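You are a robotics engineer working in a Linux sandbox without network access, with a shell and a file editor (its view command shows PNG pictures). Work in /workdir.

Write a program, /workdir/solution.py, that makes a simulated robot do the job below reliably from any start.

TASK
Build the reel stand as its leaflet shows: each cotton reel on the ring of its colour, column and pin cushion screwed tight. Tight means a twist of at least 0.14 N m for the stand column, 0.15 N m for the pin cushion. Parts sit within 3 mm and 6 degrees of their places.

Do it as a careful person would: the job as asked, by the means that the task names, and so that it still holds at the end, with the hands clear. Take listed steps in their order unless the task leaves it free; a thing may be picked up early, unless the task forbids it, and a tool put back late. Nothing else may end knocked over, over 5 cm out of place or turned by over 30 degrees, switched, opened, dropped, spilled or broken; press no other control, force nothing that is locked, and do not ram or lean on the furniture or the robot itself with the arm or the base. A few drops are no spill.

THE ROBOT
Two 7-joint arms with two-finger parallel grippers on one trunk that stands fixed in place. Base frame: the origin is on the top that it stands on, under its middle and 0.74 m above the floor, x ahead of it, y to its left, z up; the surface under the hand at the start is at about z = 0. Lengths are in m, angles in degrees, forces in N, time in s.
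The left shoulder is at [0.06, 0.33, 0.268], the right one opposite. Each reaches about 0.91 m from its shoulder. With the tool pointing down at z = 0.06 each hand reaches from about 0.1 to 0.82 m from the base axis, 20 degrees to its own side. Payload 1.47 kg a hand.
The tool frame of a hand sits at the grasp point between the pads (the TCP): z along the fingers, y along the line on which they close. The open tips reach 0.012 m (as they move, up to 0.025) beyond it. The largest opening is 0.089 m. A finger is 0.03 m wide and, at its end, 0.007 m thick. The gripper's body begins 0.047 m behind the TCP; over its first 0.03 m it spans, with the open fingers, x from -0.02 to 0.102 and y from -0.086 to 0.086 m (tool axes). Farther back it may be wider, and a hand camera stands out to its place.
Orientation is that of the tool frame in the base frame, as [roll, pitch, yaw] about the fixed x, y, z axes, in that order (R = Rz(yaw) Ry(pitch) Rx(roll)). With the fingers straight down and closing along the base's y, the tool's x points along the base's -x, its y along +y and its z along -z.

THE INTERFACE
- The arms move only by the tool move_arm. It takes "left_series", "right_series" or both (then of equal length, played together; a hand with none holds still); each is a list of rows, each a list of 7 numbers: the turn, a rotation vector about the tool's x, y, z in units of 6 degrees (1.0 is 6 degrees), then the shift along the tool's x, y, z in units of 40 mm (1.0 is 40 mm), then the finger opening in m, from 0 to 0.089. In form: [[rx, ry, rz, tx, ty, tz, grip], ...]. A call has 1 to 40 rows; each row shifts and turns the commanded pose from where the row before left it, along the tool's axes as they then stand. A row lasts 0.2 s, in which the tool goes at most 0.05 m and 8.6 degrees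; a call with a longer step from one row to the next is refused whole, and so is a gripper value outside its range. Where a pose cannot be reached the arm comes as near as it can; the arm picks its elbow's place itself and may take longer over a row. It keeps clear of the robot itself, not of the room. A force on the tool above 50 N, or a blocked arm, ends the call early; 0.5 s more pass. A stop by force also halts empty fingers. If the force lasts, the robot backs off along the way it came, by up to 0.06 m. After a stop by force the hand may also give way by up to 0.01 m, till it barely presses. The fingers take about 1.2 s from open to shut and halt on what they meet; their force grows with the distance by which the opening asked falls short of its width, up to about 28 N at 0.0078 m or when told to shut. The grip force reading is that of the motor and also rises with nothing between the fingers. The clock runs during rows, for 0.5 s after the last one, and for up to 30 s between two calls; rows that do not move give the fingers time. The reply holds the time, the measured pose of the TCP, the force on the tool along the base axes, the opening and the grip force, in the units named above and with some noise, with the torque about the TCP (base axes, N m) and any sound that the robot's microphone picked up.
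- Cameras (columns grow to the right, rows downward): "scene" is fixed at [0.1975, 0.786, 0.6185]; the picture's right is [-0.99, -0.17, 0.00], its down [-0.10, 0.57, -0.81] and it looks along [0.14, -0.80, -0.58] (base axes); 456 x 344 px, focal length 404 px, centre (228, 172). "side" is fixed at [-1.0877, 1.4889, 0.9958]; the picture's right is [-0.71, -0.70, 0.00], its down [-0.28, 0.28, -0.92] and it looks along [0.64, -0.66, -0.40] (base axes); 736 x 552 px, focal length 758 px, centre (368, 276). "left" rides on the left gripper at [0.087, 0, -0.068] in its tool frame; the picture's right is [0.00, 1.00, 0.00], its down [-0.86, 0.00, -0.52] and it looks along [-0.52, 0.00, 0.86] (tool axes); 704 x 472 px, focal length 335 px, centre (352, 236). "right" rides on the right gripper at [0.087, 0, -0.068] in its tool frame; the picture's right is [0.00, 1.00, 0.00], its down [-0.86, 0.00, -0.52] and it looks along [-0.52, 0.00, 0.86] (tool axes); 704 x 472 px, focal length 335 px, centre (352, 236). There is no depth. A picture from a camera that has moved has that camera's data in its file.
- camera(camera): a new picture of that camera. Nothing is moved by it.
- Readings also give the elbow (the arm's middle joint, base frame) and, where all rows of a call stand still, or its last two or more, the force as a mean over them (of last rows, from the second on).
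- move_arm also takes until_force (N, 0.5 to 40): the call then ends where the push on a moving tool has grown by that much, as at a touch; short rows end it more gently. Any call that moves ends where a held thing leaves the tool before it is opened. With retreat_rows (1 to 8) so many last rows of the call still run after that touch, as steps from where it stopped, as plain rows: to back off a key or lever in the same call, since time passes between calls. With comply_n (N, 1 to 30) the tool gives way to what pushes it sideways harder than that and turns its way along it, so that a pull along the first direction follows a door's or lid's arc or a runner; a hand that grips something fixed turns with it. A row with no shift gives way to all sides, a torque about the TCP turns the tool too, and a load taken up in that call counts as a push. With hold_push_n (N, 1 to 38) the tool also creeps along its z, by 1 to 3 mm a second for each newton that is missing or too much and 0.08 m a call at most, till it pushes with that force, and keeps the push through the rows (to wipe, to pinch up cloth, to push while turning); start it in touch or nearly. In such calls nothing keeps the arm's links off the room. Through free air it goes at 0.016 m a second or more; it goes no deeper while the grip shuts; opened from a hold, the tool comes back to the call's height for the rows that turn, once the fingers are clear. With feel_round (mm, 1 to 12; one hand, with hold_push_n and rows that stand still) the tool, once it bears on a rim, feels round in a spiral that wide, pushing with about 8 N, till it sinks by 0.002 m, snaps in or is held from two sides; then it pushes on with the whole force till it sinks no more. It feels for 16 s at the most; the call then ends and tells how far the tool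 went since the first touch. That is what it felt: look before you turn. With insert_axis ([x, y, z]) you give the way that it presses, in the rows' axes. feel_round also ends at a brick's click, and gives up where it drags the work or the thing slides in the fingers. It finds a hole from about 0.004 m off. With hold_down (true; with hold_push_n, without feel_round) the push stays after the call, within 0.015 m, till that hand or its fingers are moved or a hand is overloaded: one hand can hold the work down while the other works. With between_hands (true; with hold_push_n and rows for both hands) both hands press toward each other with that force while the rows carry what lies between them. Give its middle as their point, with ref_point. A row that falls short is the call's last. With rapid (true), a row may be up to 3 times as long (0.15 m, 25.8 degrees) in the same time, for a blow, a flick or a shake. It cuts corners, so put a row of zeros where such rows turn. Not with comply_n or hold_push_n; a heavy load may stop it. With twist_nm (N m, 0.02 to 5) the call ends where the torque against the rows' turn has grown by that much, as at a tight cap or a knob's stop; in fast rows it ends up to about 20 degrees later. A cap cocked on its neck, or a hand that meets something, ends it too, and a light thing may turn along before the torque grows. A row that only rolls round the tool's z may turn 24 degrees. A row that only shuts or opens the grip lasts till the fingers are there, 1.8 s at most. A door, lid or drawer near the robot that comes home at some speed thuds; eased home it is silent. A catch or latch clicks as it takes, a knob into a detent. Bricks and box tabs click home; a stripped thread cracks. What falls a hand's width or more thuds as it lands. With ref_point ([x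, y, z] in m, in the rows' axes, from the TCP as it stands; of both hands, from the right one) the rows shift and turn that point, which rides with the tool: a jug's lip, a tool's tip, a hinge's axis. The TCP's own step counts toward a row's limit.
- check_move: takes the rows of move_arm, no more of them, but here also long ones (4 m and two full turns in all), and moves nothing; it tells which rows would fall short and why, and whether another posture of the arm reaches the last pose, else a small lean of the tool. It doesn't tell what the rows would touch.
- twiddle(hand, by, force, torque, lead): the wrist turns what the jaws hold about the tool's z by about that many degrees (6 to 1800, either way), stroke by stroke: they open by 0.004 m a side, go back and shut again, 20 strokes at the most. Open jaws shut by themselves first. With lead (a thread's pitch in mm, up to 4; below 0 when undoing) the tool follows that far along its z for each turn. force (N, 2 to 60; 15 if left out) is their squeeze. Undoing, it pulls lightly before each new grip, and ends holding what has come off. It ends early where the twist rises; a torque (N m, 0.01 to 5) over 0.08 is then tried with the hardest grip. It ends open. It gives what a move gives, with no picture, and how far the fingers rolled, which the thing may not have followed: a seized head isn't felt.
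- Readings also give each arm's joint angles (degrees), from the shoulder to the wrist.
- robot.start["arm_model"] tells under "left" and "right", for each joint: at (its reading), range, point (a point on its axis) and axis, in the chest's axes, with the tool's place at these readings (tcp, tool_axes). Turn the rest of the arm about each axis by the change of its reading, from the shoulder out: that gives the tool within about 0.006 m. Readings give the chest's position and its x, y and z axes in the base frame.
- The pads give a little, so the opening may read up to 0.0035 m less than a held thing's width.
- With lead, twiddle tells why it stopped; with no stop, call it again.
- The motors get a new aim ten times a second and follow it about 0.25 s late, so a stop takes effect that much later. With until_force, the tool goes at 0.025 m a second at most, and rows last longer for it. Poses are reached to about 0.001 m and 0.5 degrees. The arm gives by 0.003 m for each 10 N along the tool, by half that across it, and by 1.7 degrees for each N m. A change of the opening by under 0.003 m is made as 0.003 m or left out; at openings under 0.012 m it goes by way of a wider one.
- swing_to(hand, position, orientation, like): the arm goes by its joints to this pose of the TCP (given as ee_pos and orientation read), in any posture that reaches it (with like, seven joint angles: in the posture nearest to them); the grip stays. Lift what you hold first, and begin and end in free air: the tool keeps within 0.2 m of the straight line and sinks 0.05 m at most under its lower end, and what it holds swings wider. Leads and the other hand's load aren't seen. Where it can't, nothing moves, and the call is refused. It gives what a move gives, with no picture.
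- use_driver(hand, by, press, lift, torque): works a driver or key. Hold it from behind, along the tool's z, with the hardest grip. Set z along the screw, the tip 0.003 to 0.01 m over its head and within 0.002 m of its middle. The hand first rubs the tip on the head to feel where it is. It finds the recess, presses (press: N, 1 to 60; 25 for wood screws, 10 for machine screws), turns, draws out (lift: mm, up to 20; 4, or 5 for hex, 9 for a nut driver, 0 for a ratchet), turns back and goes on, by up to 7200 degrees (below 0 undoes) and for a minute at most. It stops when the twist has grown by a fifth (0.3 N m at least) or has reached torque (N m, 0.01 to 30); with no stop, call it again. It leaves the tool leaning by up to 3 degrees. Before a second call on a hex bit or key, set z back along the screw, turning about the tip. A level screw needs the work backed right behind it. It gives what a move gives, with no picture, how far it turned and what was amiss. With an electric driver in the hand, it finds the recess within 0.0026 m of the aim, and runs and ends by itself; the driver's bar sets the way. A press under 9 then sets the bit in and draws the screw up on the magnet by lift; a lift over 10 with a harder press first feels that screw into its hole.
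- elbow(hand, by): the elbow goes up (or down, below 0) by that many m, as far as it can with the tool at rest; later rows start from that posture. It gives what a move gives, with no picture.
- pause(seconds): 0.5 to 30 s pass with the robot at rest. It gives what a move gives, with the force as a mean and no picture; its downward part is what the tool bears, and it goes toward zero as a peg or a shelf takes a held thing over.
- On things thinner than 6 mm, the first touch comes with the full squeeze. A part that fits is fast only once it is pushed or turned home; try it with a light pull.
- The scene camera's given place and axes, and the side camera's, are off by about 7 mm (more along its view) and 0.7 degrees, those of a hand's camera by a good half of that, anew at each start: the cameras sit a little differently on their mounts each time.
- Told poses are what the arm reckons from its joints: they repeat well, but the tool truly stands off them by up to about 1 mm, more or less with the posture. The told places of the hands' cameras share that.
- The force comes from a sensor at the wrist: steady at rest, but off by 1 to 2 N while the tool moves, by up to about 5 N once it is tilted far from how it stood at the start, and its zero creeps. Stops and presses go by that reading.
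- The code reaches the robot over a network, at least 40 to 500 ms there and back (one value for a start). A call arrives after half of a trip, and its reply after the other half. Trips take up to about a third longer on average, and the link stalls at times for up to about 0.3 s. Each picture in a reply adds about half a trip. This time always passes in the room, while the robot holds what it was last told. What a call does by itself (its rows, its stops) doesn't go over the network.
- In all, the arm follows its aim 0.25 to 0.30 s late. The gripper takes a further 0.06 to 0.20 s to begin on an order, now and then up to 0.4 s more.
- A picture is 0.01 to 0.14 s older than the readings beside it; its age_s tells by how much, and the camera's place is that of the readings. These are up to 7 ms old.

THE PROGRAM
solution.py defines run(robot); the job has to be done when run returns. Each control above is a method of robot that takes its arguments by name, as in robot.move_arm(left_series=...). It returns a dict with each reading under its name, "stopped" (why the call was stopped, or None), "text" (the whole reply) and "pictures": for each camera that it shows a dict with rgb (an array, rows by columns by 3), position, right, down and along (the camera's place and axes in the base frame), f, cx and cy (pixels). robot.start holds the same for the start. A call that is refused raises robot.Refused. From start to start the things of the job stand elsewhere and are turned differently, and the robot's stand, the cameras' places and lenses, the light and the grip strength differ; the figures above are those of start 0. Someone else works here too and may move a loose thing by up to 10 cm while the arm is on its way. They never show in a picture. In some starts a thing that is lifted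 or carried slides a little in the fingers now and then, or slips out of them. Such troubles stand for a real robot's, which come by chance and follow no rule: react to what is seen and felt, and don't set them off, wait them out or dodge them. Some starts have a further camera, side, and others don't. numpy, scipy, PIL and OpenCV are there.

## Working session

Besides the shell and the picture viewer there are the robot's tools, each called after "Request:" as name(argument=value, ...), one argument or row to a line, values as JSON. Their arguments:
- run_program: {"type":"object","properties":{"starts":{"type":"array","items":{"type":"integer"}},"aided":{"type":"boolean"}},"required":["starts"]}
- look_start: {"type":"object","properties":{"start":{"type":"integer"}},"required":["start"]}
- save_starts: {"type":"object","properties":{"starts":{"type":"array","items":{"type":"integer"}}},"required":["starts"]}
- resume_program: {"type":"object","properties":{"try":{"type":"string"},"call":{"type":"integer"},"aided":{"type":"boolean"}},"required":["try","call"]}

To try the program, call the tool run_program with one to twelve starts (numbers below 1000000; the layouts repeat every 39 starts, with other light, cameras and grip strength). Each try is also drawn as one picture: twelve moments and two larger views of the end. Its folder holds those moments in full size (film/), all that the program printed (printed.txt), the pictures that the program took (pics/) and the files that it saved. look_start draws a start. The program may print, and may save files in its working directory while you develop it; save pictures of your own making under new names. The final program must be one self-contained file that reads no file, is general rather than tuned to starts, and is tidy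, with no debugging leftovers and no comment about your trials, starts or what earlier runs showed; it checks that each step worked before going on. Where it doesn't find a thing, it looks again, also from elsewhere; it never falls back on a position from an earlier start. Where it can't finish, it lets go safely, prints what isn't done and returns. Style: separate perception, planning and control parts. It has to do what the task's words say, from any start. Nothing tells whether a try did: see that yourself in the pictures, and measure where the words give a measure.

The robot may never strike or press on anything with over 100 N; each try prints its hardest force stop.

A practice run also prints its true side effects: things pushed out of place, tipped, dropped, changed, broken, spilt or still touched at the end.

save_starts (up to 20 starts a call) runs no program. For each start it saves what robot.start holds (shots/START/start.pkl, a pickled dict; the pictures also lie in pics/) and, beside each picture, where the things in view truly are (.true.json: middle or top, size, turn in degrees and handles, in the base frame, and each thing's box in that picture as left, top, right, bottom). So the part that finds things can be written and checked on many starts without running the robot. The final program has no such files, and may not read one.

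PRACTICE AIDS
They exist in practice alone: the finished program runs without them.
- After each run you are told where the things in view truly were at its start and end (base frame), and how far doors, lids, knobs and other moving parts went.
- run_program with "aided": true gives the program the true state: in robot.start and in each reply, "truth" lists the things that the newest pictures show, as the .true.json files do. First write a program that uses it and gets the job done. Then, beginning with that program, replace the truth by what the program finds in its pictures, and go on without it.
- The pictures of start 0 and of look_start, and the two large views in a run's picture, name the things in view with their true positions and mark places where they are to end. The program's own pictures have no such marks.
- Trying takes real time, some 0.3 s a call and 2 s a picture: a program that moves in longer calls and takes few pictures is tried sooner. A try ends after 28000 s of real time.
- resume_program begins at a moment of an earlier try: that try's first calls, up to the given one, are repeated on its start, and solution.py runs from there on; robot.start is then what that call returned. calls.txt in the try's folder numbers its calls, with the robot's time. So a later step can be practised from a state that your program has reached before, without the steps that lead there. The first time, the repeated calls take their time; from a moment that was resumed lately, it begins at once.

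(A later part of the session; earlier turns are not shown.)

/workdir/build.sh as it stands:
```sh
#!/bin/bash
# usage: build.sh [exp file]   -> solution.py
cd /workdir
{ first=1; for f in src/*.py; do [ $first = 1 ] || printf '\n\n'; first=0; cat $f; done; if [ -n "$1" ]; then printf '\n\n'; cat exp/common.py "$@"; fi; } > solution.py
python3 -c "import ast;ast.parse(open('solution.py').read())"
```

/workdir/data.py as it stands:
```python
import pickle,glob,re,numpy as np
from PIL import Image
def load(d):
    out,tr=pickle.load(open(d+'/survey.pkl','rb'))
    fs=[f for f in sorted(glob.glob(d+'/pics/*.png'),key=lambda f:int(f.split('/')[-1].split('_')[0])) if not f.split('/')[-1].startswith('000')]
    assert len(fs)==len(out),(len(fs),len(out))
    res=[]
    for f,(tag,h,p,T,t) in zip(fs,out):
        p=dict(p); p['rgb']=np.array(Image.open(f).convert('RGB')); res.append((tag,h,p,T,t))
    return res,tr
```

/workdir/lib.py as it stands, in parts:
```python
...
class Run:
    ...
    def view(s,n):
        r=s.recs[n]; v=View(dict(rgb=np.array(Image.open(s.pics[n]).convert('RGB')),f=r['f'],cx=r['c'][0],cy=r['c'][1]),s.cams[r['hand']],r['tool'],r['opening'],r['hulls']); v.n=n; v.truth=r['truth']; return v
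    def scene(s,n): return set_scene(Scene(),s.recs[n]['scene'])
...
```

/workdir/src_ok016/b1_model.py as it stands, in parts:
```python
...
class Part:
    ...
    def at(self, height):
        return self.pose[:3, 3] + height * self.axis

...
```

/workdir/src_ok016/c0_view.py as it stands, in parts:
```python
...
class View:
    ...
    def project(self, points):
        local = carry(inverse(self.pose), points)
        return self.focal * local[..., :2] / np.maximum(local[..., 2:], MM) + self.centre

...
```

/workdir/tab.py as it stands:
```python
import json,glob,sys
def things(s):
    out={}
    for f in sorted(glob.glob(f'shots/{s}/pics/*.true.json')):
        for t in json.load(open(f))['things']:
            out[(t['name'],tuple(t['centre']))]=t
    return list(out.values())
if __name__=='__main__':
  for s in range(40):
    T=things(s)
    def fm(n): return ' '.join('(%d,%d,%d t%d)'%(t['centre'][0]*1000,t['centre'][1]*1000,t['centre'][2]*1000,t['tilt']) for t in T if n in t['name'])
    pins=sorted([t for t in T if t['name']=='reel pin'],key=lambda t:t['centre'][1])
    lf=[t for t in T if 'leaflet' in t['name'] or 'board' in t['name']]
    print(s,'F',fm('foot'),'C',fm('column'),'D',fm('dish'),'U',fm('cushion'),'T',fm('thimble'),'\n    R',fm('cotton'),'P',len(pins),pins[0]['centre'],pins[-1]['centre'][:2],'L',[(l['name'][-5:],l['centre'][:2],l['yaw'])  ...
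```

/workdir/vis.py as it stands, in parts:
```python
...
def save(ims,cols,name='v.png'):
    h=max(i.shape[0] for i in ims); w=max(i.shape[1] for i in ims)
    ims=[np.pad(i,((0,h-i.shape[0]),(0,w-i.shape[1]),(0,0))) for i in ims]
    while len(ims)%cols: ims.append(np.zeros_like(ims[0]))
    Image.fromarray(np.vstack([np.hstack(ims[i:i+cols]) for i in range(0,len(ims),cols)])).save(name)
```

```bash
cd /workdir && cat src/h_handle.py src/i_build.py; cat exp/log.py exp/common.py rep.py
```

```text
# =============================================================================
# Control: taking, setting down, fitting and screwing
# =============================================================================

class Handler:
    """The moves that touch a part. Each checks its outcome and raises a Setback if that is amiss."""

    def __init__(self, lookout):
        self.lookout, self.scene, self.planner = lookout, lookout.scene, lookout.planner

    def approach(self, arm, reach):
        self.planner.latest = [(arm, reach.tool)]
        self.lookout.travel(arm, reach.above, reach.joints)

    @staticmethod
    def go_round(arm, grasp, tool):
        """From above the tool pose, go down to it with the fingers open."""
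        arm.grip = grasp.opening
        arm.glide(shifted(tool, HOVER * UP), rest=5)
        if not arm.move(tool, step=0.004, until_force=7) and separation(arm.pose, tool)[0] > 2.5 * MM:
            raise Setback("the fingers met something on their way down")

    def close_on(self, arm, part, grasp, tool):
        self.go_round(arm, grasp, tool)
        arm.set_grip(0.0)
        found = inverse(arm.pose) @ part.pose
        hold = pose(found[:3, 3] * [1, 0, 1], axes_along(found[:3, 2] * [1, 0, 1], grasp.hold[:3, 0]))
        arm.load, arm.grasp = part, replace(grasp, hold=hold)
        if not arm.holding:
            arm.load = None
            arm.set_grip(grasp.opening)
            raise Setback("the fingers did not close on it as they should")

    def take(self, plan, part):
        arm, grasp = plan.arm, plan.grasp
        self.approach(arm, plan.reach)
        self.lookout.confirm(arm, part)
        self.close_on(arm, part, grasp, grasp.aligned(plan.reach.tool, part.pose))
        arm.glide(shifted(arm.aim, HOVER * UP), step=0.012)

    def release(self, arm, way_out, slack=0.014):
        part = arm.load
        part.pose, arm.load = arm.pose @ arm.grasp.hold, None
        arm.set_grip(min(arm.grasp.width + slack, WIDE_OPEN))
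        self.withdraw(arm, way_out)

    @staticmethod
    def withdraw(arm, way_out):
        arm.glide(shifted(arm.aim, way_out), step=0.012)
        arm.set_grip(WIDE_OPEN)

    def set_down(self, arm, tilt):
        """Put the load on a free place of the board, at the given tilt."""
        part = arm.load
        reach = self.planner.to_floor(arm, part, arm.grasp, self.planner.places(part, tilt))
        if not reach:
            raise Setback("there is no place to set it down")
        meant = reach.tool @ arm.grasp.hold
        self.approach(arm, reach)
        self.lookout.read_load(arm)
        tool = arm.grasp.aligned(reach.tool, meant)
        arm.glide(shifted(tool, 8 * MM * UP), step=0.012)
        arm.move(shifted(tool, -8 * MM * UP), step=MM, until_force=3.5)
        self.release(arm, HOVER * UP)

    def bring_over_seat(self, arm):
        """Carry the load to above the stand and look; the way out from its seat."""
        part = arm.load
        for _ in range(4):
            reach = self.planner.to_seat(arm, part, arm.grasp)
            if not reach:
                raise Setback("it cannot be brought to its seat as it is held")
            before = arm.grasp.hold
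            self.approach(arm, reach)
            view = self.lookout.read_load(arm)
            foot_moved = self.lookout.read_foot([view], [part])
            if part.kind == "reel" and self.recolour(view, part):
                continue
            if not foot_moved and separation(before, arm.grasp.hold)[1] < 5:
                return reach.above[:3, 3] - reach.tool[:3, 3]
        raise Setback("the part or the stand keeps moving")

    def recolour(self, view, reel):
        """If the held reel is clearly of another colour than was thought, swap the two names."""
        colour, share = thread_colour([view], reel, ())
        twin = next(other for other in self.scene.all("reel") if other.colour == colour)
        if twin is reel or twin.fitted or share < 0.6:
            return False
        reel.colour, twin.colour = twin.colour, reel.colour
        return True

    def insert(self, arm):
        """Bring the load onto its mate, down to its seat or to where its thread begins; the way out from there."""
        part, scene = arm.load, self.scene
        way_out, fitting = self.bring_over_seat(arm), FITTINGS[arm.load.kind]
        for attempt in range(3):
            if attempt or np.linalg.norm(way_out) > look_height(part) + 0.02:
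                arm.glide(arm.grasp.aligned(arm.aim, scene.seat(part, look_height(part))), step=0.005, until_force=8)
                if self.lookout.read_foot([self.lookout.read_load(arm)], [part]):
                    raise Setback("the stand has moved")
            arm.glide(arm.grasp.aligned(arm.aim, scene.seat(part, fitting.entry + 8 * MM)), step=0.008, rest=1)
            if self.press_home(arm, fitting, spiral=3 + 2 * attempt):
                return way_out
        raise Setback("it does not go onto its mate")

    def press_home(self, arm, fitting, spiral):
        """Go down gently; on a rim, feel round for the hole. True if the part has gone in."""
        home = arm.grasp.aligned(arm.aim, self.scene.seat(arm.load, fitting.thread))
        axis = self.scene.foot.axis

        def gap():
            return (arm.pose[:3, 3] - home[:3, 3]) @ axis

        arm.move(shifted(home, -3 * MM * axis), step=1.5 * MM, until_force=5)
        sank = gap() > 2.5 * MM and arm.holding and not arm.move(
            rest=6, hold_push_n=9, feel_round=spiral, insert_axis=(-axis @ arm.pose[:3, :3]).tolist())
        if not arm.holding:
            raise Setback("it slipped out of the fingers")
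        return gap() < (fitting.entry - 7 * MM if sank and not fitting.thread else 2.5 * MM)

    def centre_on(self, arm):
        """Leave the load on its thread, with the hand in line with it."""
        part, grasp = arm.load, top_grasps(arm.load)[0]
        part.pose, arm.load = self.scene.seat(part, FITTINGS[part.kind].thread), None
        coaxial = grasp.aligned(arm.aim, part.pose)
        if np.linalg.norm(np.cross((arm.pose - coaxial)[:3, 3], part.axis)) > 1.2 * MM or separation(arm.pose, coaxial)[1] > 2:
            arm.set_grip(grasp.opening)
            arm.glide(coaxial, step=0.003, swivel=2, rest=1)

    def screw(self, arm, part):
        """Screw the part between the fingers tight; they end open round it."""
        fitting = FITTINGS[part.kind]
        left, confirmed = 360 * (fitting.thread / fitting.pitch + 3), 0
        while left > 0 and confirmed < 2:
            rolled, tight = arm.twiddle(40 if confirmed else 540, fitting.pitch, TIGHT, 12)
            confirmed = confirmed + 1 if tight else 0
            left -= max(rolled, 40)
        if confirmed < 2:
            raise Setback("it does not get tight")

    def fit(self, arm):
        """Put the load on the stand and see that it is home."""
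        part = arm.load
        way_out = self.insert(arm)
        if FITTINGS[part.kind].thread:
            self.centre_on(arm)
            self.screw(arm, part)
            self.withdraw(arm, way_out + 0.02 * UP)
        else:
            self.release(arm, way_out, slack=0.007)
        self.check_home(arm, part)

    def tighten(self, part):
        """Screw on a part that is on its thread already; to lift it would lift the stand."""
        plan = self.planner.plan_tightening(part)
        if not plan:
            raise Setback("it cannot be reached on the stand")
        arm, height = plan.arm, (part.at(0) - self.scene.seat(part)[:3, 3]) @ part.axis
        self.approach(arm, plan.reach)
        if self.lookout.read_foot([self.lookout.look(arm)], [part]):
            raise Setback("the stand has moved")
        self.go_round(arm, plan.grasp, plan.grasp.aligned(plan.reach.tool, self.scene.seat(part, height)))
        self.screw(arm, part)
        self.withdraw(arm, HOVER * UP)
        self.check_home(arm, part)

    def check_home(self, arm, part):
        part.pose = self.scene.seat(part)
        view = self.lookout.look(arm)
        with suppress(Setback):
            self.lookout.read_foot([view], [part])
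        if not self.lookout.is_home([view], part) and not self.lookout.is_home(self.lookout.look_at_foot(), part):
            raise Setback("it is not home")
        part.pose, part.fitted = self.scene.seat(part), True

    def drag_foot(self, shift):
        foot, plan = self.scene.foot, self.planner.plan_drag(shift)
        if not plan:
            raise Setback("its stud cannot be reached")
        arm = plan.arm
        self.approach(arm, plan.reach)
        if self.lookout.read_foot([self.lookout.look(arm)]):
            raise Setback("it has moved")
        end = foot.at(0) + shift
        end[2] = BOARD_SIZE[2] * (self.scene.inside_board(end) > 0)
        self.close_on(arm, foot, plan.grasp, plan.grasp.aligned(plan.reach.tool, foot.pose))
        try:
            arm.move(arm.grasp.aligned(arm.aim, pose(end)), step=0.003, swivel=1, rest=2, until_force=35)
        finally:
            before, held, arm.load = foot.pose, arm.pose @ arm.grasp.hold, None
            self.scene.move_foot(pose(held[:3, 3], axes_along(held[:3, 2], before[:3, 0])))
            arm.set_grip(plan.grasp.opening)
        self.withdraw(arm, HOVER * UP)

    def recover(self):
        """After a setback: have both hands empty, open and well above the table."""
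        for arm in self.lookout.arms.values():
            part = arm.load
            if part:
                arm.pause()
                part.pose = arm.pose @ arm.grasp.hold
            if arm.holding:
                self.rise(arm)
                for tilt in (90,) if part.kind == "pin" else (next_tilt(part), 90, part.tilt):
                    with suppress(Setback):
                        if arm.holding:
                            self.set_down(arm, tilt)
            if arm.holding:
                arm.move(shifted(arm.aim, -arm.pose[2, 3] * UP), step=0.003, until_force=4)
                arm.set_grip(arm.grasp.opening)
            if arm.load:
                part.pose = rest_pose(part.shape, self.scene, carry(arm.pose @ arm.grasp.hold, part.shape.middle), 0, 90)
                arm.load = None
            if not arm.grip:
                arm.set_grip(arm.opening + 0.01)
            self.rise(arm)
            arm.set_grip(WIDE_OPEN)

    @staticmethod
    def rise(arm):
        arm.aim = arm.pose if separation(arm.pose, arm.aim)[0] > 6 * MM else arm.aim
        if arm.pose[2, 3] < 0.2:
            arm.move(shifted(arm.aim, (0.22 - arm.pose[2, 3]) * UP), step=0.012)
# =============================================================================
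# The job
# =============================================================================

class Builder:
    """Goes through the leaflet's steps in their order."""

    TRIES = 6

    def __init__(self, robot):
        self.lookout = Lookout(robot)
        self.handler = Handler(self.lookout)
        self.scene, self.planner = self.lookout.scene, self.lookout.planner
        self.doubted = set()

    def attempt(self, name, action, *arguments):
        """Do something; after a setback, clear the hands and tell so."""
        try:
            action(*arguments)
        except Setback as setback:
            print(f"Setback with {name}: {setback}.")
            self.planner.note_outcome(False)
            with suppress(Setback):
                self.handler.recover()
            return False
        self.planner.note_outcome(True)
        return True

    def lay_foot_flat(self):
        shift = self.planner.foot_shift()
        if shift is not None:
            try:
                self.handler.drag_foot(shift)
            finally:
                self.handler.recover()
                self.lookout.look_at_foot()
            self.lookout.calibrate()
        if self.scene.foot.tilt > LEVEL:
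            raise Setback("it does not lie flat")

    def make_room(self, part):
        """Move the nearest loose neighbour of a part that cannot be taken."""
        neighbours = [other for other in self.scene.loose() if other is not part and other.kind != "pin"]
        neighbour = min(neighbours, key=lambda other: part.distance(other.hull()).min(), default=None)
        if neighbour and part.distance(neighbour.hull()).min() < 0.06:
            self.lookout.locate(neighbour)
            plan = self.planner.plan_move(neighbour)
            if plan:
                self.handler.take(plan, neighbour)
                self.handler.set_down(plan.arm, plan.tilt)
                return
        raise Setback("there is no way to take it")

    def mount(self, part):
        """Bring a part onto the stand, first turning it upright if need be."""
        scene, doubted = self.scene, part in self.doubted
        self.doubted.add(part)
        for _ in range(5):
            if doubted or not scene.stored(part):
                self.lookout.locate(part)
            if FITTINGS[part.kind].thread and scene.on_mate(part):
                self.handler.tighten(part)
                return
            if scene.on_mate(part) and self.lookout.is_home(self.lookout.close_ups[part], part):
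                part.pose, part.fitted = scene.seat(part), True
                return
            plan = self.planner.plan(part)
            if not plan:
                self.make_room(part)
                continue
            self.handler.take(plan, part)
            if plan.tilt is None:
                self.handler.fit(plan.arm)
                return
            self.handler.set_down(plan.arm, plan.tilt)
        raise Setback("it does not stay upright")

    def mount_all(self, kind):
        for _ in range(self.TRIES):
            for part in self.scene.all(kind):
                if not part.fitted:
                    self.attempt(f"the {part.name}", self.mount, part)
        return all(part.fitted for part in self.scene.all(kind))

    def check_stand(self):
        views = self.lookout.look_at_foot()
        for part in self.scene.parts:
            if part.kind in ("reel", "thimble", "dish", "cushion") and not self.lookout.is_home(views, part):
                print(f"The {part.name} does not seem to be home.")

    def build(self):
        """Returns what is not done."""
        if not any(self.attempt("the survey", self.lookout.survey) for _ in range(3)):
            return ["everything, as the parts were not found"]
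        any(self.attempt("the foot", self.lay_foot_flat) for _ in range(3))
        if all(map(self.mount_all, FITTINGS)):
            self.attempt("the last check", self.check_stand)
        return [f"the {part.name}" for kind in FITTINGS for part in self.scene.all(kind) if not part.fitted]

    def clear_hands(self):
        for arm in sorted(self.lookout.arms.values(), key=lambda arm: arm.parked):
            self.attempt(f"clearing the {arm.name} hand", self.lookout.park, arm)


def run(robot):
    builder = Builder(robot)
    missing = builder.build()
    builder.clear_hands()
    print("Not done: " + ", ".join(missing) + "." if missing else "The reel stand is built.")
# ---- development logging
_S=dict(n=0,truth=[],t=0,calls=0,lo=None)
def L(*a):
    with open('log.txt','a') as f: print('%5.0f c%d p%d'%(_S['t'],_S['calls'],_S['n']),*a,file=f)
def mm(v): return '('+','.join('%.1f'%(x*1000) for x in v)+')'
def terr(part,place=None):
    p=part if place is None else replace(part,pose=place)
    c=[t for t in _S['truth'] if KINDS.get(t['name'])==p.kind]
    if not c: return ''
    t=min(c,key=lambda t:np.linalg.norm(np.array(t['centre'])-p.middle))
    return 'err%s tilt %.0f/%.0f'%(mm(p.middle-t['centre']),p.tilt,t['tilt'])
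def wrap(owner,name,after=None,before=None):
    g=globals(); f=getattr(owner,name) if owner else g[name]
    def w(*a,**k):
        if before: before(*a,**k)
        t=_time.process_time(); r=f(*a,**k); _S['dt']=_time.process_time()-t
        if after: after(r,*a,**k)
        return r
    if owner: setattr(owner,name,w)
    else: g[name]=w
def _ord(self,control,**k):
    _S['calls']+=1
    try: _ord0(self,control,**k)
    except Refusal as e:
        L('REFUSED',self.name,{x:(np.round(v,3).tolist() if x in('position','like') else '') for x,v in k.items()},str(e)[:200]); raise
    _S['t']=self.reply['time']
    txt=[l for l in note(self) if l.strip() and not l.startswith('truth')]
    if self.stopped or len(txt)>0: L('  reply',self.name,[x for x in k if 'series' not in x],mm(self.pose[:3,3]),'op %.4f'%self.opening,'F',np.round(self.reply[self.name+'_ft_force'],1),' | '.join(txt).replace('the force on the tool changed by as much as was asked','TOUCH').split('; the commanded')[0][:330])
_ord0=Arm._order; Arm._order=_ord
def _pic(self):
    r=self.robot.camera(camera=self.name); _S['calls']+=1; _S['truth']=r.get('truth',[]); return r['pictures'][self.name]
Arm.picture=_pic
def _look(v,lo,arm):
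    v.n=_S['n']
    with open('views.pkl','ab') as f:
        pickle.dump(dict(n=_S['n'],hand=arm.name,tool=v.tool,opening=v.opening,mount=v.camera.mount,cast=v.camera.cast,hulls=v.robot_hulls,f=v.focal,c=v.centre,truth=_S['truth'],scene=scene_state(lo.scene),load=arm.load and (lo.scene.parts.index(arm.load) if arm.load in lo.scene.parts else -1),hold=arm.load and arm.grasp.hold,call=_S['calls'],joints=arm.joints),f)
    _S['n']+=1
wrap(Lookout,'look',_look)
def ns(views): return [v.n for v in views] if len(views)<5 else '%d..%d'%(views[0].n,views[-1].n)
wrap(None,'find_part',lambda r,views,sc,p,*a:L('find',p.name,ns(views),mm(carry(r[0],p.shape.middle)),'m %.2f'%r[1],terr(p,r[0]) if len(views)<5 else 'tilt %.0f'%replace(p,pose=r[0]).tilt))
wrap(None,'find_on_mates',lambda r,views,sc,p:r[1]>0.2 and L('onmate',p.name,ns(views),'off',mm(carry(inverse(sc.seat(p)),carry(r[0],p.shape.middle))-p.shape.middle),'m %.2f'%r[1],terr(p,r[0])))
wrap(None,'find_in_hand',lambda r,view,p,hold:L('inhand',p.name,view.n,'shift',mm(carry(r[0],p.shape.middle)-carry(hold,p.shape.middle)),'ang %.1f'%angle_between(r[0][:3,2],hold[:3,2]),'m %.2f'%r[1],terr(p,view.tool@r[0]),'| before',terr(p,view.tool@hold)))
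wrap(Lookout,'is_home',lambda r,lo,views,p:L('is_home',p.name,r))
wrap(Lookout,'confirm',lambda r,lo,arm,p:L('confirmed',p.name,terr(p),'m %.2f'%_S['pm']))
wrap(None,'polished',lambda r,*a:_S.update(pm=r[1]))
wrap(None,'fit_outline',lambda r,*a,**k:_S.update(fit=r))
wrap(Lookout,'read_foot',lambda r,lo,views,*a,**k:L('foot',ns(views),mm(lo.scene.foot.middle),'yaw %.1f'%bearing(lo.scene.foot.pose[:3,0]),'sup %.2f n %d'%(_S['fit'].support,_S['fit'].count),terr(lo.scene.foot),'MOVED' if r else ''))
wrap(Lookout,'calibrate',lambda r,lo,*a:L('calib',*[(mm((x.camera.mount-CAMERA_MOUNT)[:3,3]),'%.2f deg'%separation(x.camera.mount,CAMERA_MOUNT)[1]) for x in lo.arms.values()],terr(lo.scene.foot)))
for _n in ('find_board','find_block','find_leaflet','find_foot'): wrap(None,_n,lambda r,*a,_n=_n:L(_n,mm(r[0].pose[:3,3]),'%.0f'%bearing(r[0].pose[:3,0]),'m %.2f'%r[1]))
wrap(Planner,'plan',lambda r,pl,p:L('PLAN',p.name,mm(p.middle),'t%.0f az%.0f'%(p.tilt,bearing(p.axis)),'->',r and (r.tilt,r.arm.name,'cost %.1f lean %.0f open %.3f'%(r.cost,r.grasp.lean,r.grasp.opening)),'dt %.0f'%_S['dt']))
wrap(Handler,'press_home',lambda r,h,arm,f,**k:L('press_home',r,'z over seat',mm(carry(inverse(h.scene.seat(arm.load)),(arm.pose@arm.grasp.hold)[:3,3]))))
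wrap(Handler,'drag_foot',before=lambda h,s:L('DRAG',mm(s)))
wrap(Arm,'set_grip',lambda r,arm,o:o==0 and L('shut',arm.name,mm(arm.pose[:3,3]),'op %.4f'%arm.opening))
wrap(Handler,'recover',before=lambda h:L('RECOVER',repr(sys.exc_info()[1]),[f.name for f in traceback.extract_tb(sys.exc_info()[2]) if f.name not in('w','attempt')]))
wrap(Lookout,'sweep',before=lambda lo:L('SWEEP'))
import sys
_run=run
def run(robot):
    try: _run(robot)
    except Exception:
        L(traceback.format_exc()); print(traceback.format_exc()[-900:])
    L('END cpu %.0f'%_time.process_time()); print('robot time %.0f calls %d pics %d cpu %.0f'%(_S['t'],_S['calls'],_S['n'],_time.process_time()))
# ---- development helpers
import pickle, json, re, time as _time, traceback
np.set_printoptions(precision=4, suppress=True, linewidth=160)
KINDS={'round stand foot':'foot','reel pin':'pin','cotton reel':'reel','steel thimble':'thimble','button dish':'dish','stand column':'column','pin cushion':'cushion'}
def note(arm):
    return [l for l in arm.reply['text'].split('\n') if not re.match(r'(left|right)[_ ]|chest|time',l)]
def true_part(t,azimuth=None):
    k=KINDS[t['name']]; c=np.array(t['centre'])
    az=t['yaw'] if azimuth is None else azimuth
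    a=heading(az)*np.sin(np.radians(t['tilt']))+UP*np.cos(np.radians(t['tilt']))
    R=axes_along(a,heading(t['yaw']+90))
    return Part(k,pose(c-a*t['size'][2]/2,R))
def true_scene(things):
    sc=Scene()
    sc.parts=[true_part(t) for t in things if t['name'] in KINDS]
    sc.foot=sc.all('foot')[0]; sc.parts.remove(sc.foot)
    pins=sorted(sc.all('pin'),key=lambda p:p.pose[1,3]); mid=pins[2].pose[:3,3]; d=unit(pins[-1].pose[:3,3]-pins[0].pose[:3,3])
    R=turn(UP,bearing(d)-90)
    sc.block=Box(pose([mid[0],mid[1],0.009],R),BLOCK_SIZE)
    sc.board=Box(pose(mid*[1,1,0]-R@[0.075,0.205,0],R),BOARD_SIZE)
    lf=[t for t in things if 'leaflet' in t['name']]
    if lf:
        R2=turn(UP,lf[0]['yaw']+90); sc.leaflet=Leaflet(pose(np.array(lf[0]['centre'])*[1,1,0]-R2@[0.0965,0,0],R2))
    else: sc.leaflet=Leaflet(pose(carry(sc.board.pose,[0.165,-0.03,0])))
    return sc
def scene_state(sc):
    return dict(board=sc.board and sc.board.pose,block=sc.block and sc.block.pose,leaflet=sc.leaflet and sc.leaflet.pose,foot=sc.foot and sc.foot.pose,parts=[(p.kind,p.pose,p.colour,p.fitted) for p in sc.parts])
def set_scene(sc,s):
    if s['board'] is not None: sc.board,sc.block,sc.leaflet,sc.foot=Box(s['board'],BOARD_SIZE),Box(s['block'],BLOCK_SIZE),Leaflet(s['leaflet']),Part('foot',s['foot'])
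    sc.parts[:]=[Part(*p) for p in s['parts']]
    return sc
"""summarise logs of a run number: setbacks and odd things"""
import sys,glob,re
for d in sorted(glob.glob(f'/workdir/runs/{sys.argv[1]}_start*'),key=lambda d:int(d.split('start')[-1])):
    L=open(d+'/log.txt').read().split('\n'); out=[]
    for i,l in enumerate(L):
        if 'RECOVER Setback' in l: out.append(l[:18].strip()+' '+re.sub(r"stopped in row \d+ \((\w)\w+ hand\)|; the commanded.*?'\)",'',l.split('Setback(')[1])[:150])
        elif 'SWEEP' in l and i: out.append(l.strip())
        elif 'press_home False' in l or 'Traceback' in l or '-> None' in l: out.append(l.strip()[:110])
    print(d.split('/')[-1],'refused',sum('REFUSED' in l for l in L),'feel',sum("'feel_round'" in l for l in L),'nothome',sum(re.search('is_home.*False',l) is not None for l in L),L[-2].strip()[:40])
    for o in out[:int(sys.argv[2]) if len(sys.argv)>2 else 8]: print('    ',o)
```

```bash
cd /workdir && cat lib.py | head -60; ls runs/016_start15 runs/016_start15/pics | tail -12; ls runs/016_start6/pics | tail -4; python3 - <<'E'
import json,glob
for s in (15,6):
    t=json.load(open(glob.glob(f'/workdir/shots/{s}/pics/*scene*.true.json')[0]))
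    t=t if isinstance(t,list) else t.get('things',t)
    for x in t:
        if 'reel' in x['name'] and 'pin' not in x['name']: print(s,x)
E
```

```text
import glob
for _f in sorted(glob.glob('/workdir/src/*.py'))+['/workdir/exp/common.py']: exec(compile(open(_f).read(),_f,'exec'))
from vis import save
from data import load
def overlay(view,things,pad=12,size=360,outline=None,body=None):
    """crop around things[0] with its model edges"""
    E=[carry(t.pose,visible_edges(view,t,t.pose,outline or (foot_edges if t.kind=='foot' else turned_edges),()).points) for t in things]
    if not len(E[0]): return np.zeros((size,size,3),np.uint8)
    uv=view.project(E[0]); c=(uv.min(0)+uv.max(0))/2; r=(uv.max(0)-uv.min(0)).max()/2+pad; k=size/(2*r)
    M=np.array([[k,0,k*(r-c[0]+0.5)-0.5],[0,k,k*(r-c[1]+0.5)-0.5]])
    im=cv2.warpAffine(view.rgb,M,(size,size),flags=cv2.INTER_CUBIC)
    for e in E:
        for p in (view.project(e)-c+r)*k-0.5: cv2.circle(im,tuple(np.round(p*16).astype(int).tolist()),14,(0,255,255),-1,cv2.LINE_AA,4)
    return im
from PIL import Image
class Run:
    def __init__(s,d):
        s.d=glob.glob(f'/workdir/runs/{d}*')[0] if not d.startswith('/') else d; s.recs=[]
        with open(s.d+'/views.pkl','rb') as f:
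            while True:
                try: s.recs.append(pickle.load(f))
                except EOFError: break
        s.pics=[p for p in sorted(glob.glob(s.d+'/pics/*.png')) if not p.split('/')[-1].startswith('000_')]
        s.cams={}
        for r in s.recs: s.cams[r['hand']]=Camera(r['mount'],r['cast'])
    def view(s,n):
        r=s.recs[n]; v=View(dict(rgb=np.array(Image.open(s.pics[n]).convert('RGB')),f=r['f'],cx=r['c'][0],cy=r['c'][1]),s.cams[r['hand']],r['tool'],r['opening'],r['hulls']); v.n=n; v.truth=r['truth']; return v
    def scene(s,n): return set_scene(Scene(),s.recs[n]['scene'])
def terr(p,truth,place=None):
    p=p if place is None else replace(p,pose=place)
    c=[t for t in truth if KINDS.get(t['name'])==p.kind]
    if not c: return np.full(3,np.nan)
    t=min(c,key=lambda t:np.linalg.norm(np.array(t['centre'])-p.middle)); return (p.middle-t['centre'])*1000
import time, sys
610_right.json
610_right.png
618_right.json
618_right.png
633_right.json
633_right.png
636_right.json
636_right.png
639_right.json
639_right.png
643_right.json
643_right.png
712_right.json
712_right.png
715_right.json
715_right.png
15 {'name': 'cotton reel', 'centre': [0.421, -0.386, 0.031], 'size': [0.03, 0.029, 0.044], 'yaw': -23.0, 'tilt': 0, 'foot_top_z': [0.009, 0.053], 'box': [92, 174, 110, 199]}
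15 {'name': 'cotton reel', 'centre': [0.458, -0.118, 0.031], 'size': [0.03, 0.029, 0.044], 'yaw': 35.0, 'tilt': 0, 'foot_top_z': [0.009, 0.053], 'box': [182, 236, 199, 264]}
15 {'name': 'cotton reel', 'centre': [0.481, -0.211, 0.031], 'size': [0.03, 0.029, 0.044], 'yaw': -97.0, 'tilt': 0, 'foot_top_z': [0.009, 0.053], 'box': [135, 224, 153, 251]}
15 {'name': 'cotton reel', 'centre': [0.508, -0.352, 0.014], 'size': [0.03, 0.029, 0.044], 'yaw': -105.0, 'tilt': 90, 'foot_top_z': [-0.006, 0.035], 'box': [69, 211, 96, 232]}
15 {'name': 'cotton reel', 'centre': [0.352, -0.369, 0.031], 'size': [0.03, 0.029, 0.044], 'yaw': 52.0, 'tilt': 0, 'foot_top_z': [0.009, 0.053], 'box': [121, 161, 137, 184]}
15 {'name': 'reel stand leaflet', 'centre': [0.617, -0.094, 0.133], 'size': [0.42, 0.193, 0.265], 'yaw': -89.0, 'tilt': 0, 'foot_top_z': [0.0, 0.265], 'box': [0, 190, 280, 344]}
6 {'name': 'cotton reel', 'centre': [0.169, -0.078, 0.014], 'size': [0.03, 0.029, 0.044], 'yaw': -91.0, 'tilt': 90, 'foot_top_z': [-0.004, 0.033], 'box': [193, 152, 210, 171]}
6 {'name': 'cotton reel', 'centre': [0.328, -0.18, 0.031], 'size': [0.03, 0.029, 0.044], 'yaw': 103.0, 'tilt': 0, 'foot_top_z': [0.009, 0.053], 'box': [127, 176, 142, 198]}
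6 {'name': 'cotton reel', 'centre': [0.266, -0.378, 0.022], 'size': [0.03, 0.029, 0.044], 'yaw': 101.0, 'tilt': 0, 'foot_top_z': [0.0, 0.044], 'box': [70, 145, 86, 166]}
6 {'name': 'cotton reel', 'centre': [0.265, -0.138, 0.031], 'size': [0.03, 0.029, 0.044], 'yaw': -15.0, 'tilt': 0, 'foot_top_z': [0.009, 0.053], 'box': [156, 164, 170, 185]}
6 {'name': 'cotton reel', 'centre': [0.497, 0.058, 0.023], 'size': [0.03, 0.029, 0.044], 'yaw': -143.0, 'tilt': 63, 'foot_top_z': [-0.004, 0.05], 'box': [192, 264, 213, 284]}
```

```bash
cd /workdir && export OMP_NUM_THREADS=1 OPENBLAS_NUM_THREADS=1 && cat > t_flip.py <<'E'
from lib import *
tiles=[]
for d,col in (('016_start15','blue'),('016_start6','purple')):
    R=Run(d); N=len(R.recs); sc=R.scene(N-1)
    row=[]
    for n in (N-1,N-2,N-3):
        v=R.view(n); uv=v.project(sc.foot.at(0.06)); r=125; k=500/(2*r)
        M=np.array([[k,0,k*(r-uv[0])],[0,k,k*(r-uv[1])]])
        im=cv2.warpAffine(v.rgb,M,(500,500),flags=cv2.INTER_CUBIC); row.append(im)
    print(d,[(t['tilt'],t['centre']) for t in R.recs[-1]['truth'] if t['name']=='cotton reel'])
    tiles.append(np.hstack(row))
Image.fromarray(np.vstack(tiles)).save('v.png')
E
python3 t_flip.py
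```

```text
016_start15 [(0, [0.316, -0.02, 0.057]), (0, [0.369, -0.02, 0.057]), (0, [0.396, -0.067, 0.057]), (180, [0.369, -0.114, 0.057]), (0, [0.314, -0.114, 0.057])]
016_start6 [(0, [0.307, 0.028, 0.057]), (0, [0.36, 0.03, 0.057]), (0, [0.389, -0.016, 0.057]), (0, [0.364, -0.063, 0.057]), (180, [0.311, -0.066, 0.057])]
```

View /workdir/v.png

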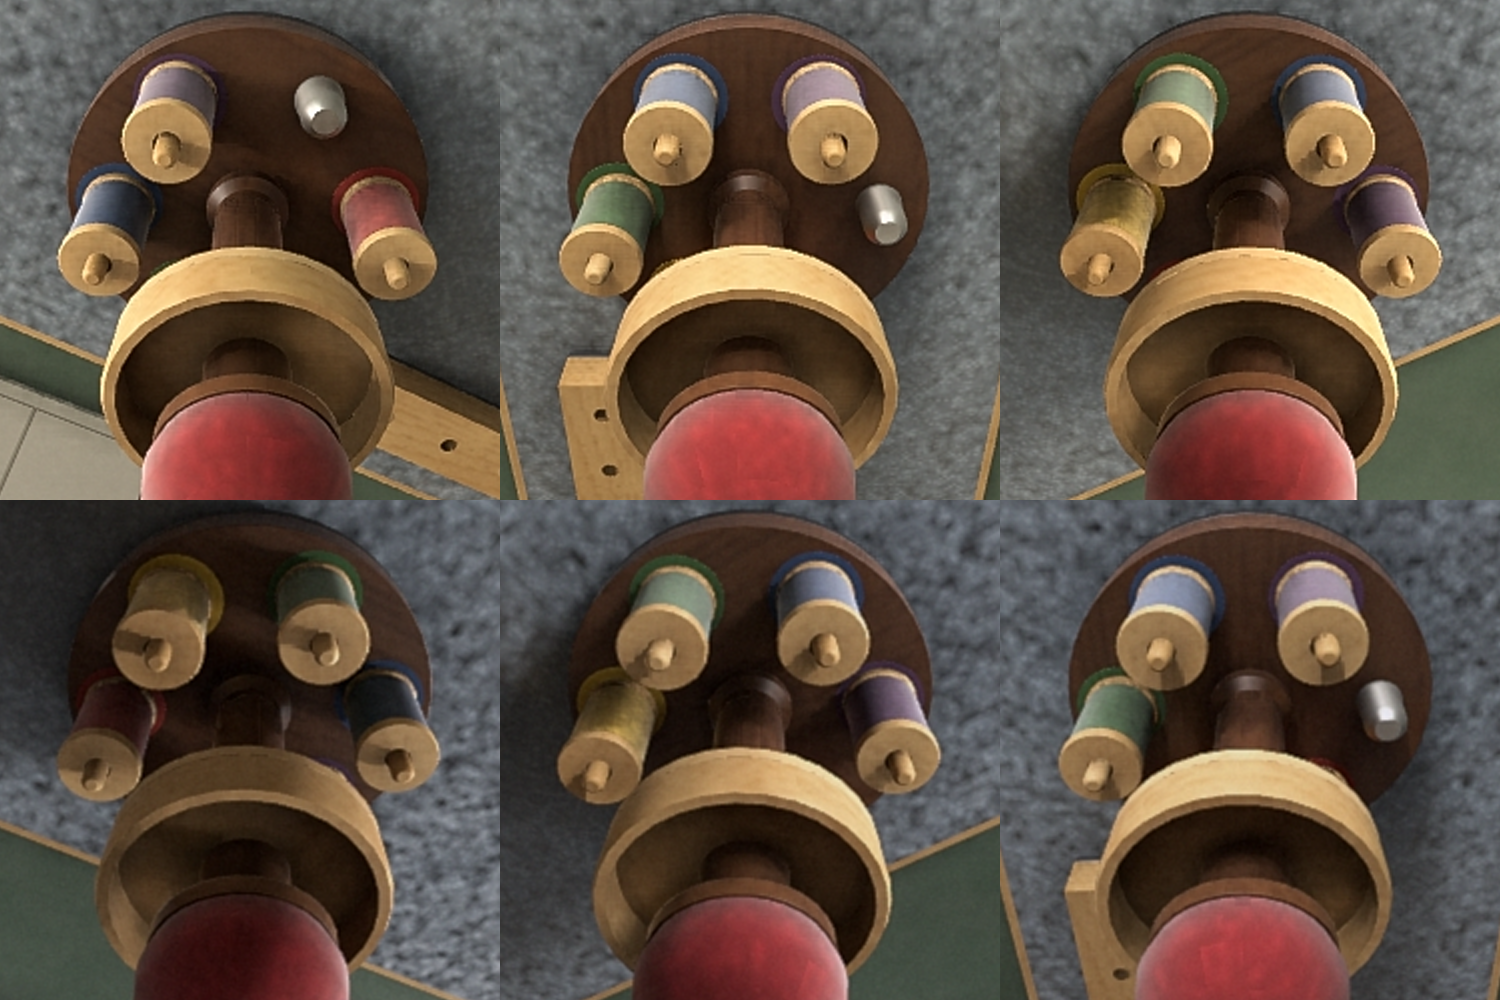

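```bash
cd /workdir && ./build.sh exp/log.py && cat dry.py | head -70; python3 tab.py 2>/dev/null | head -5
```

```text
from lib import *
import sys,time
START=pickle.load(open('shots/0/start.pkl','rb'))
class FakeRobot:
    class Refused(Exception): pass
    def __init__(s,st): s.start=st
N=dict(sw=0)
def f_move(self,T=None,**o):
    for t in ([] if T is None else [T]):
        n=int(separation(self.aim,t)[0]/0.03)+1; a=self.aim
        for k in range(1,n+1):
            q,ok=self.kinematics.solve(between(a,t,k/n),self.joints[None],margin=0.02); self.joints=q[0]
        if not ok[0]: print('   MOVE SHORT',t[:3,3])
        self.aim=self.pose=t
    self.opening=self.grip if self.grip>0 else 0.03; self.stopped=None
    return True
def f_swing(self,t,q): self.joints=q; self.aim=self.pose=t; N['sw']+=1
Arm.move=f_move; Arm.swing=f_swing; Arm.pause=lambda s,x=0:None; Arm.holding=property(lambda s:bool(s.load)); Arm.twiddle=lambda s,*a:(0,True)
Lookout.look=lambda s,a:None; Lookout.confirm=lambda *a:None; Lookout.is_home=lambda *a:True; Lookout.read_foot=lambda *a,**k:False
def rl(s,arm): arm.load.pose=arm.pose@arm.grasp.hold
Lookout.read_load=rl; Handler.recolour=lambda *a:False; Lookout.calibrate=lambda s,*a:s.scene.move_foot(s.scene.levelled(s.scene.foot.pose))
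def insp(s,part):
    v=[]
    for arm in s.arms_near(part): v+=s.close_views(arm,part.middle,2-len(v),[part])
    if len(v)<2: print('   only',len(v),'views of',part.name,part.middle)
    s.close_ups={part:v}; return True
Lookout.inspect=insp
def ph(s,arm,f,**k): arm.move(arm.grasp.aligned(arm.aim,s.scene.seat(arm.load,f.thread))); return True
Handler.press_home=ph
_sd=Handler.set_down
def sd(s,arm,tilt):
    p=arm.load; _sd(s,arm,tilt); p.pose=rest_pose(p.shape,s.scene,p.middle,bearing(p.axis),tilt)
Handler.set_down=sd
_plan=Planner.plan
def plan(s,part):
    t=time.time(); p=_plan(s,part); t=time.time()-t
    if not p: print('   NO PLAN',part.name,part.middle,round(part.tilt),round(t,1))
    elif p.cost>7.5 or t>15 or (p.tilt is not None and part.tilt>25 and abs(p.tilt-part.tilt)<25): print('   plan',part.name,part.middle,round(part.tilt),'->',p.tilt,p.arm.name,'cost %.1f (g %.1f pick %.1f) lean %.0f t %.1f'%(p.cost,p.grasp.cost,p.reach.cost,p.grasp.lean,t))
    return p
Planner.plan=plan
import json
def layout(k,rng):
    tr={}
    for f in glob.glob(f'shots/{k}/pics/*.true.json')+glob.glob(f'shots/{k}/*.true.json'):
        j=json.load(open(f)); j=j if isinstance(j,list) else j.get('things',j)
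        for t in j: tr[(t['name'],tuple(t['centre']))]=t
    ts=true_scene(list(tr.values()))
    for p,c in zip(sorted(ts.all('pin'),key=lambda p:p.pose[1,3]),COLOURS): p.colour=c
    for p,c in zip(ts.all('reel'),COLOURS): p.colour=c
    if ts.foot.tilt>2: ts.foot.pose=pose(ts.foot.middle*[1,1,0]+[0.002,0,0.008],axes_along(turn(EY,-6)@UP,ts.foot.pose[:3,0]))
    for p in ts.parts:
        if p.tilt>3:
            m,best=p.middle,None
            for az in rng.permutation(72)*5:
                q=replace(p,pose=rest_pose(p.shape,ts,m,az,p.tilt)); pts=np.vstack([q.hull(),np.linspace(q.at(0),q.at(q.shape.height),8)])
                c=max(0,abs(q.middle[2]-m[2])-0.0015)+max(0,-min(o.distance(pts).min() for o in ts.things([p])))
                if best is None or c<best[0]-1e-4: best=(c,q.pose)
            p.pose=best[1]
    return ts
if __name__=='__main__':
  for k in map(int,sys.argv[1:]):
    t0=time.time(); N['sw']=0; ts=layout(k,np.random.default_rng(k)); b=Builder(FakeRobot(pickle.load(open(f'shots/{k}/start.pkl','rb')))); b.TRIES=2
    set_scene(b.scene,scene_state(ts)); b.scene.parts.append(Part('peg',pose(),fitted=True)); b.scene.move_foot(b.scene.foot.pose)
    lo=b.lookout; print('layout',k,'shift',b.planner.foot_shift())
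    lo.park(lo.arms['left']); lo.park(lo.arms['right']); lo.survey=lambda:None
    m=b.build(); b.clear_hands(); print('   missing',m[:2],'swings',N['sw'],'t',round(time.time()-t0),flush=True)
0 F (192,36,29 t6) C (337,333,25 t91) D (204,234,18 t12) U (388,-260,38 t0) T (285,-186,20 t0) 
    R (368,-93,31 t0) (199,-108,31 t0) (309,-234,31 t0) (439,19,31 t0) (385,-350,22 t0) P 5 [0.42, 0.161, 0.049] [0.428, 0.321] L [('aflet', [0.61, -0.02], -90.0)]
1 F (340,-120,30 t0) C (283,203,23 t83) D (189,-181,17 t10) U (460,-162,38 t0) T (368,-377,20 t0) 
    R (234,-467,14 t90) (180,-25,22 t0) (326,-233,31 t0) (272,-303,31 t0) (307,-489,14 t90) P 5 [0.415, 0.005, 0.049] [0.415, 0.165] L []
2 F (290,30,30 t0) C (120,-38,20 t98) D (239,308,19 t0) U (216,-262,38 t0) T (132,100,11 t0) 
```

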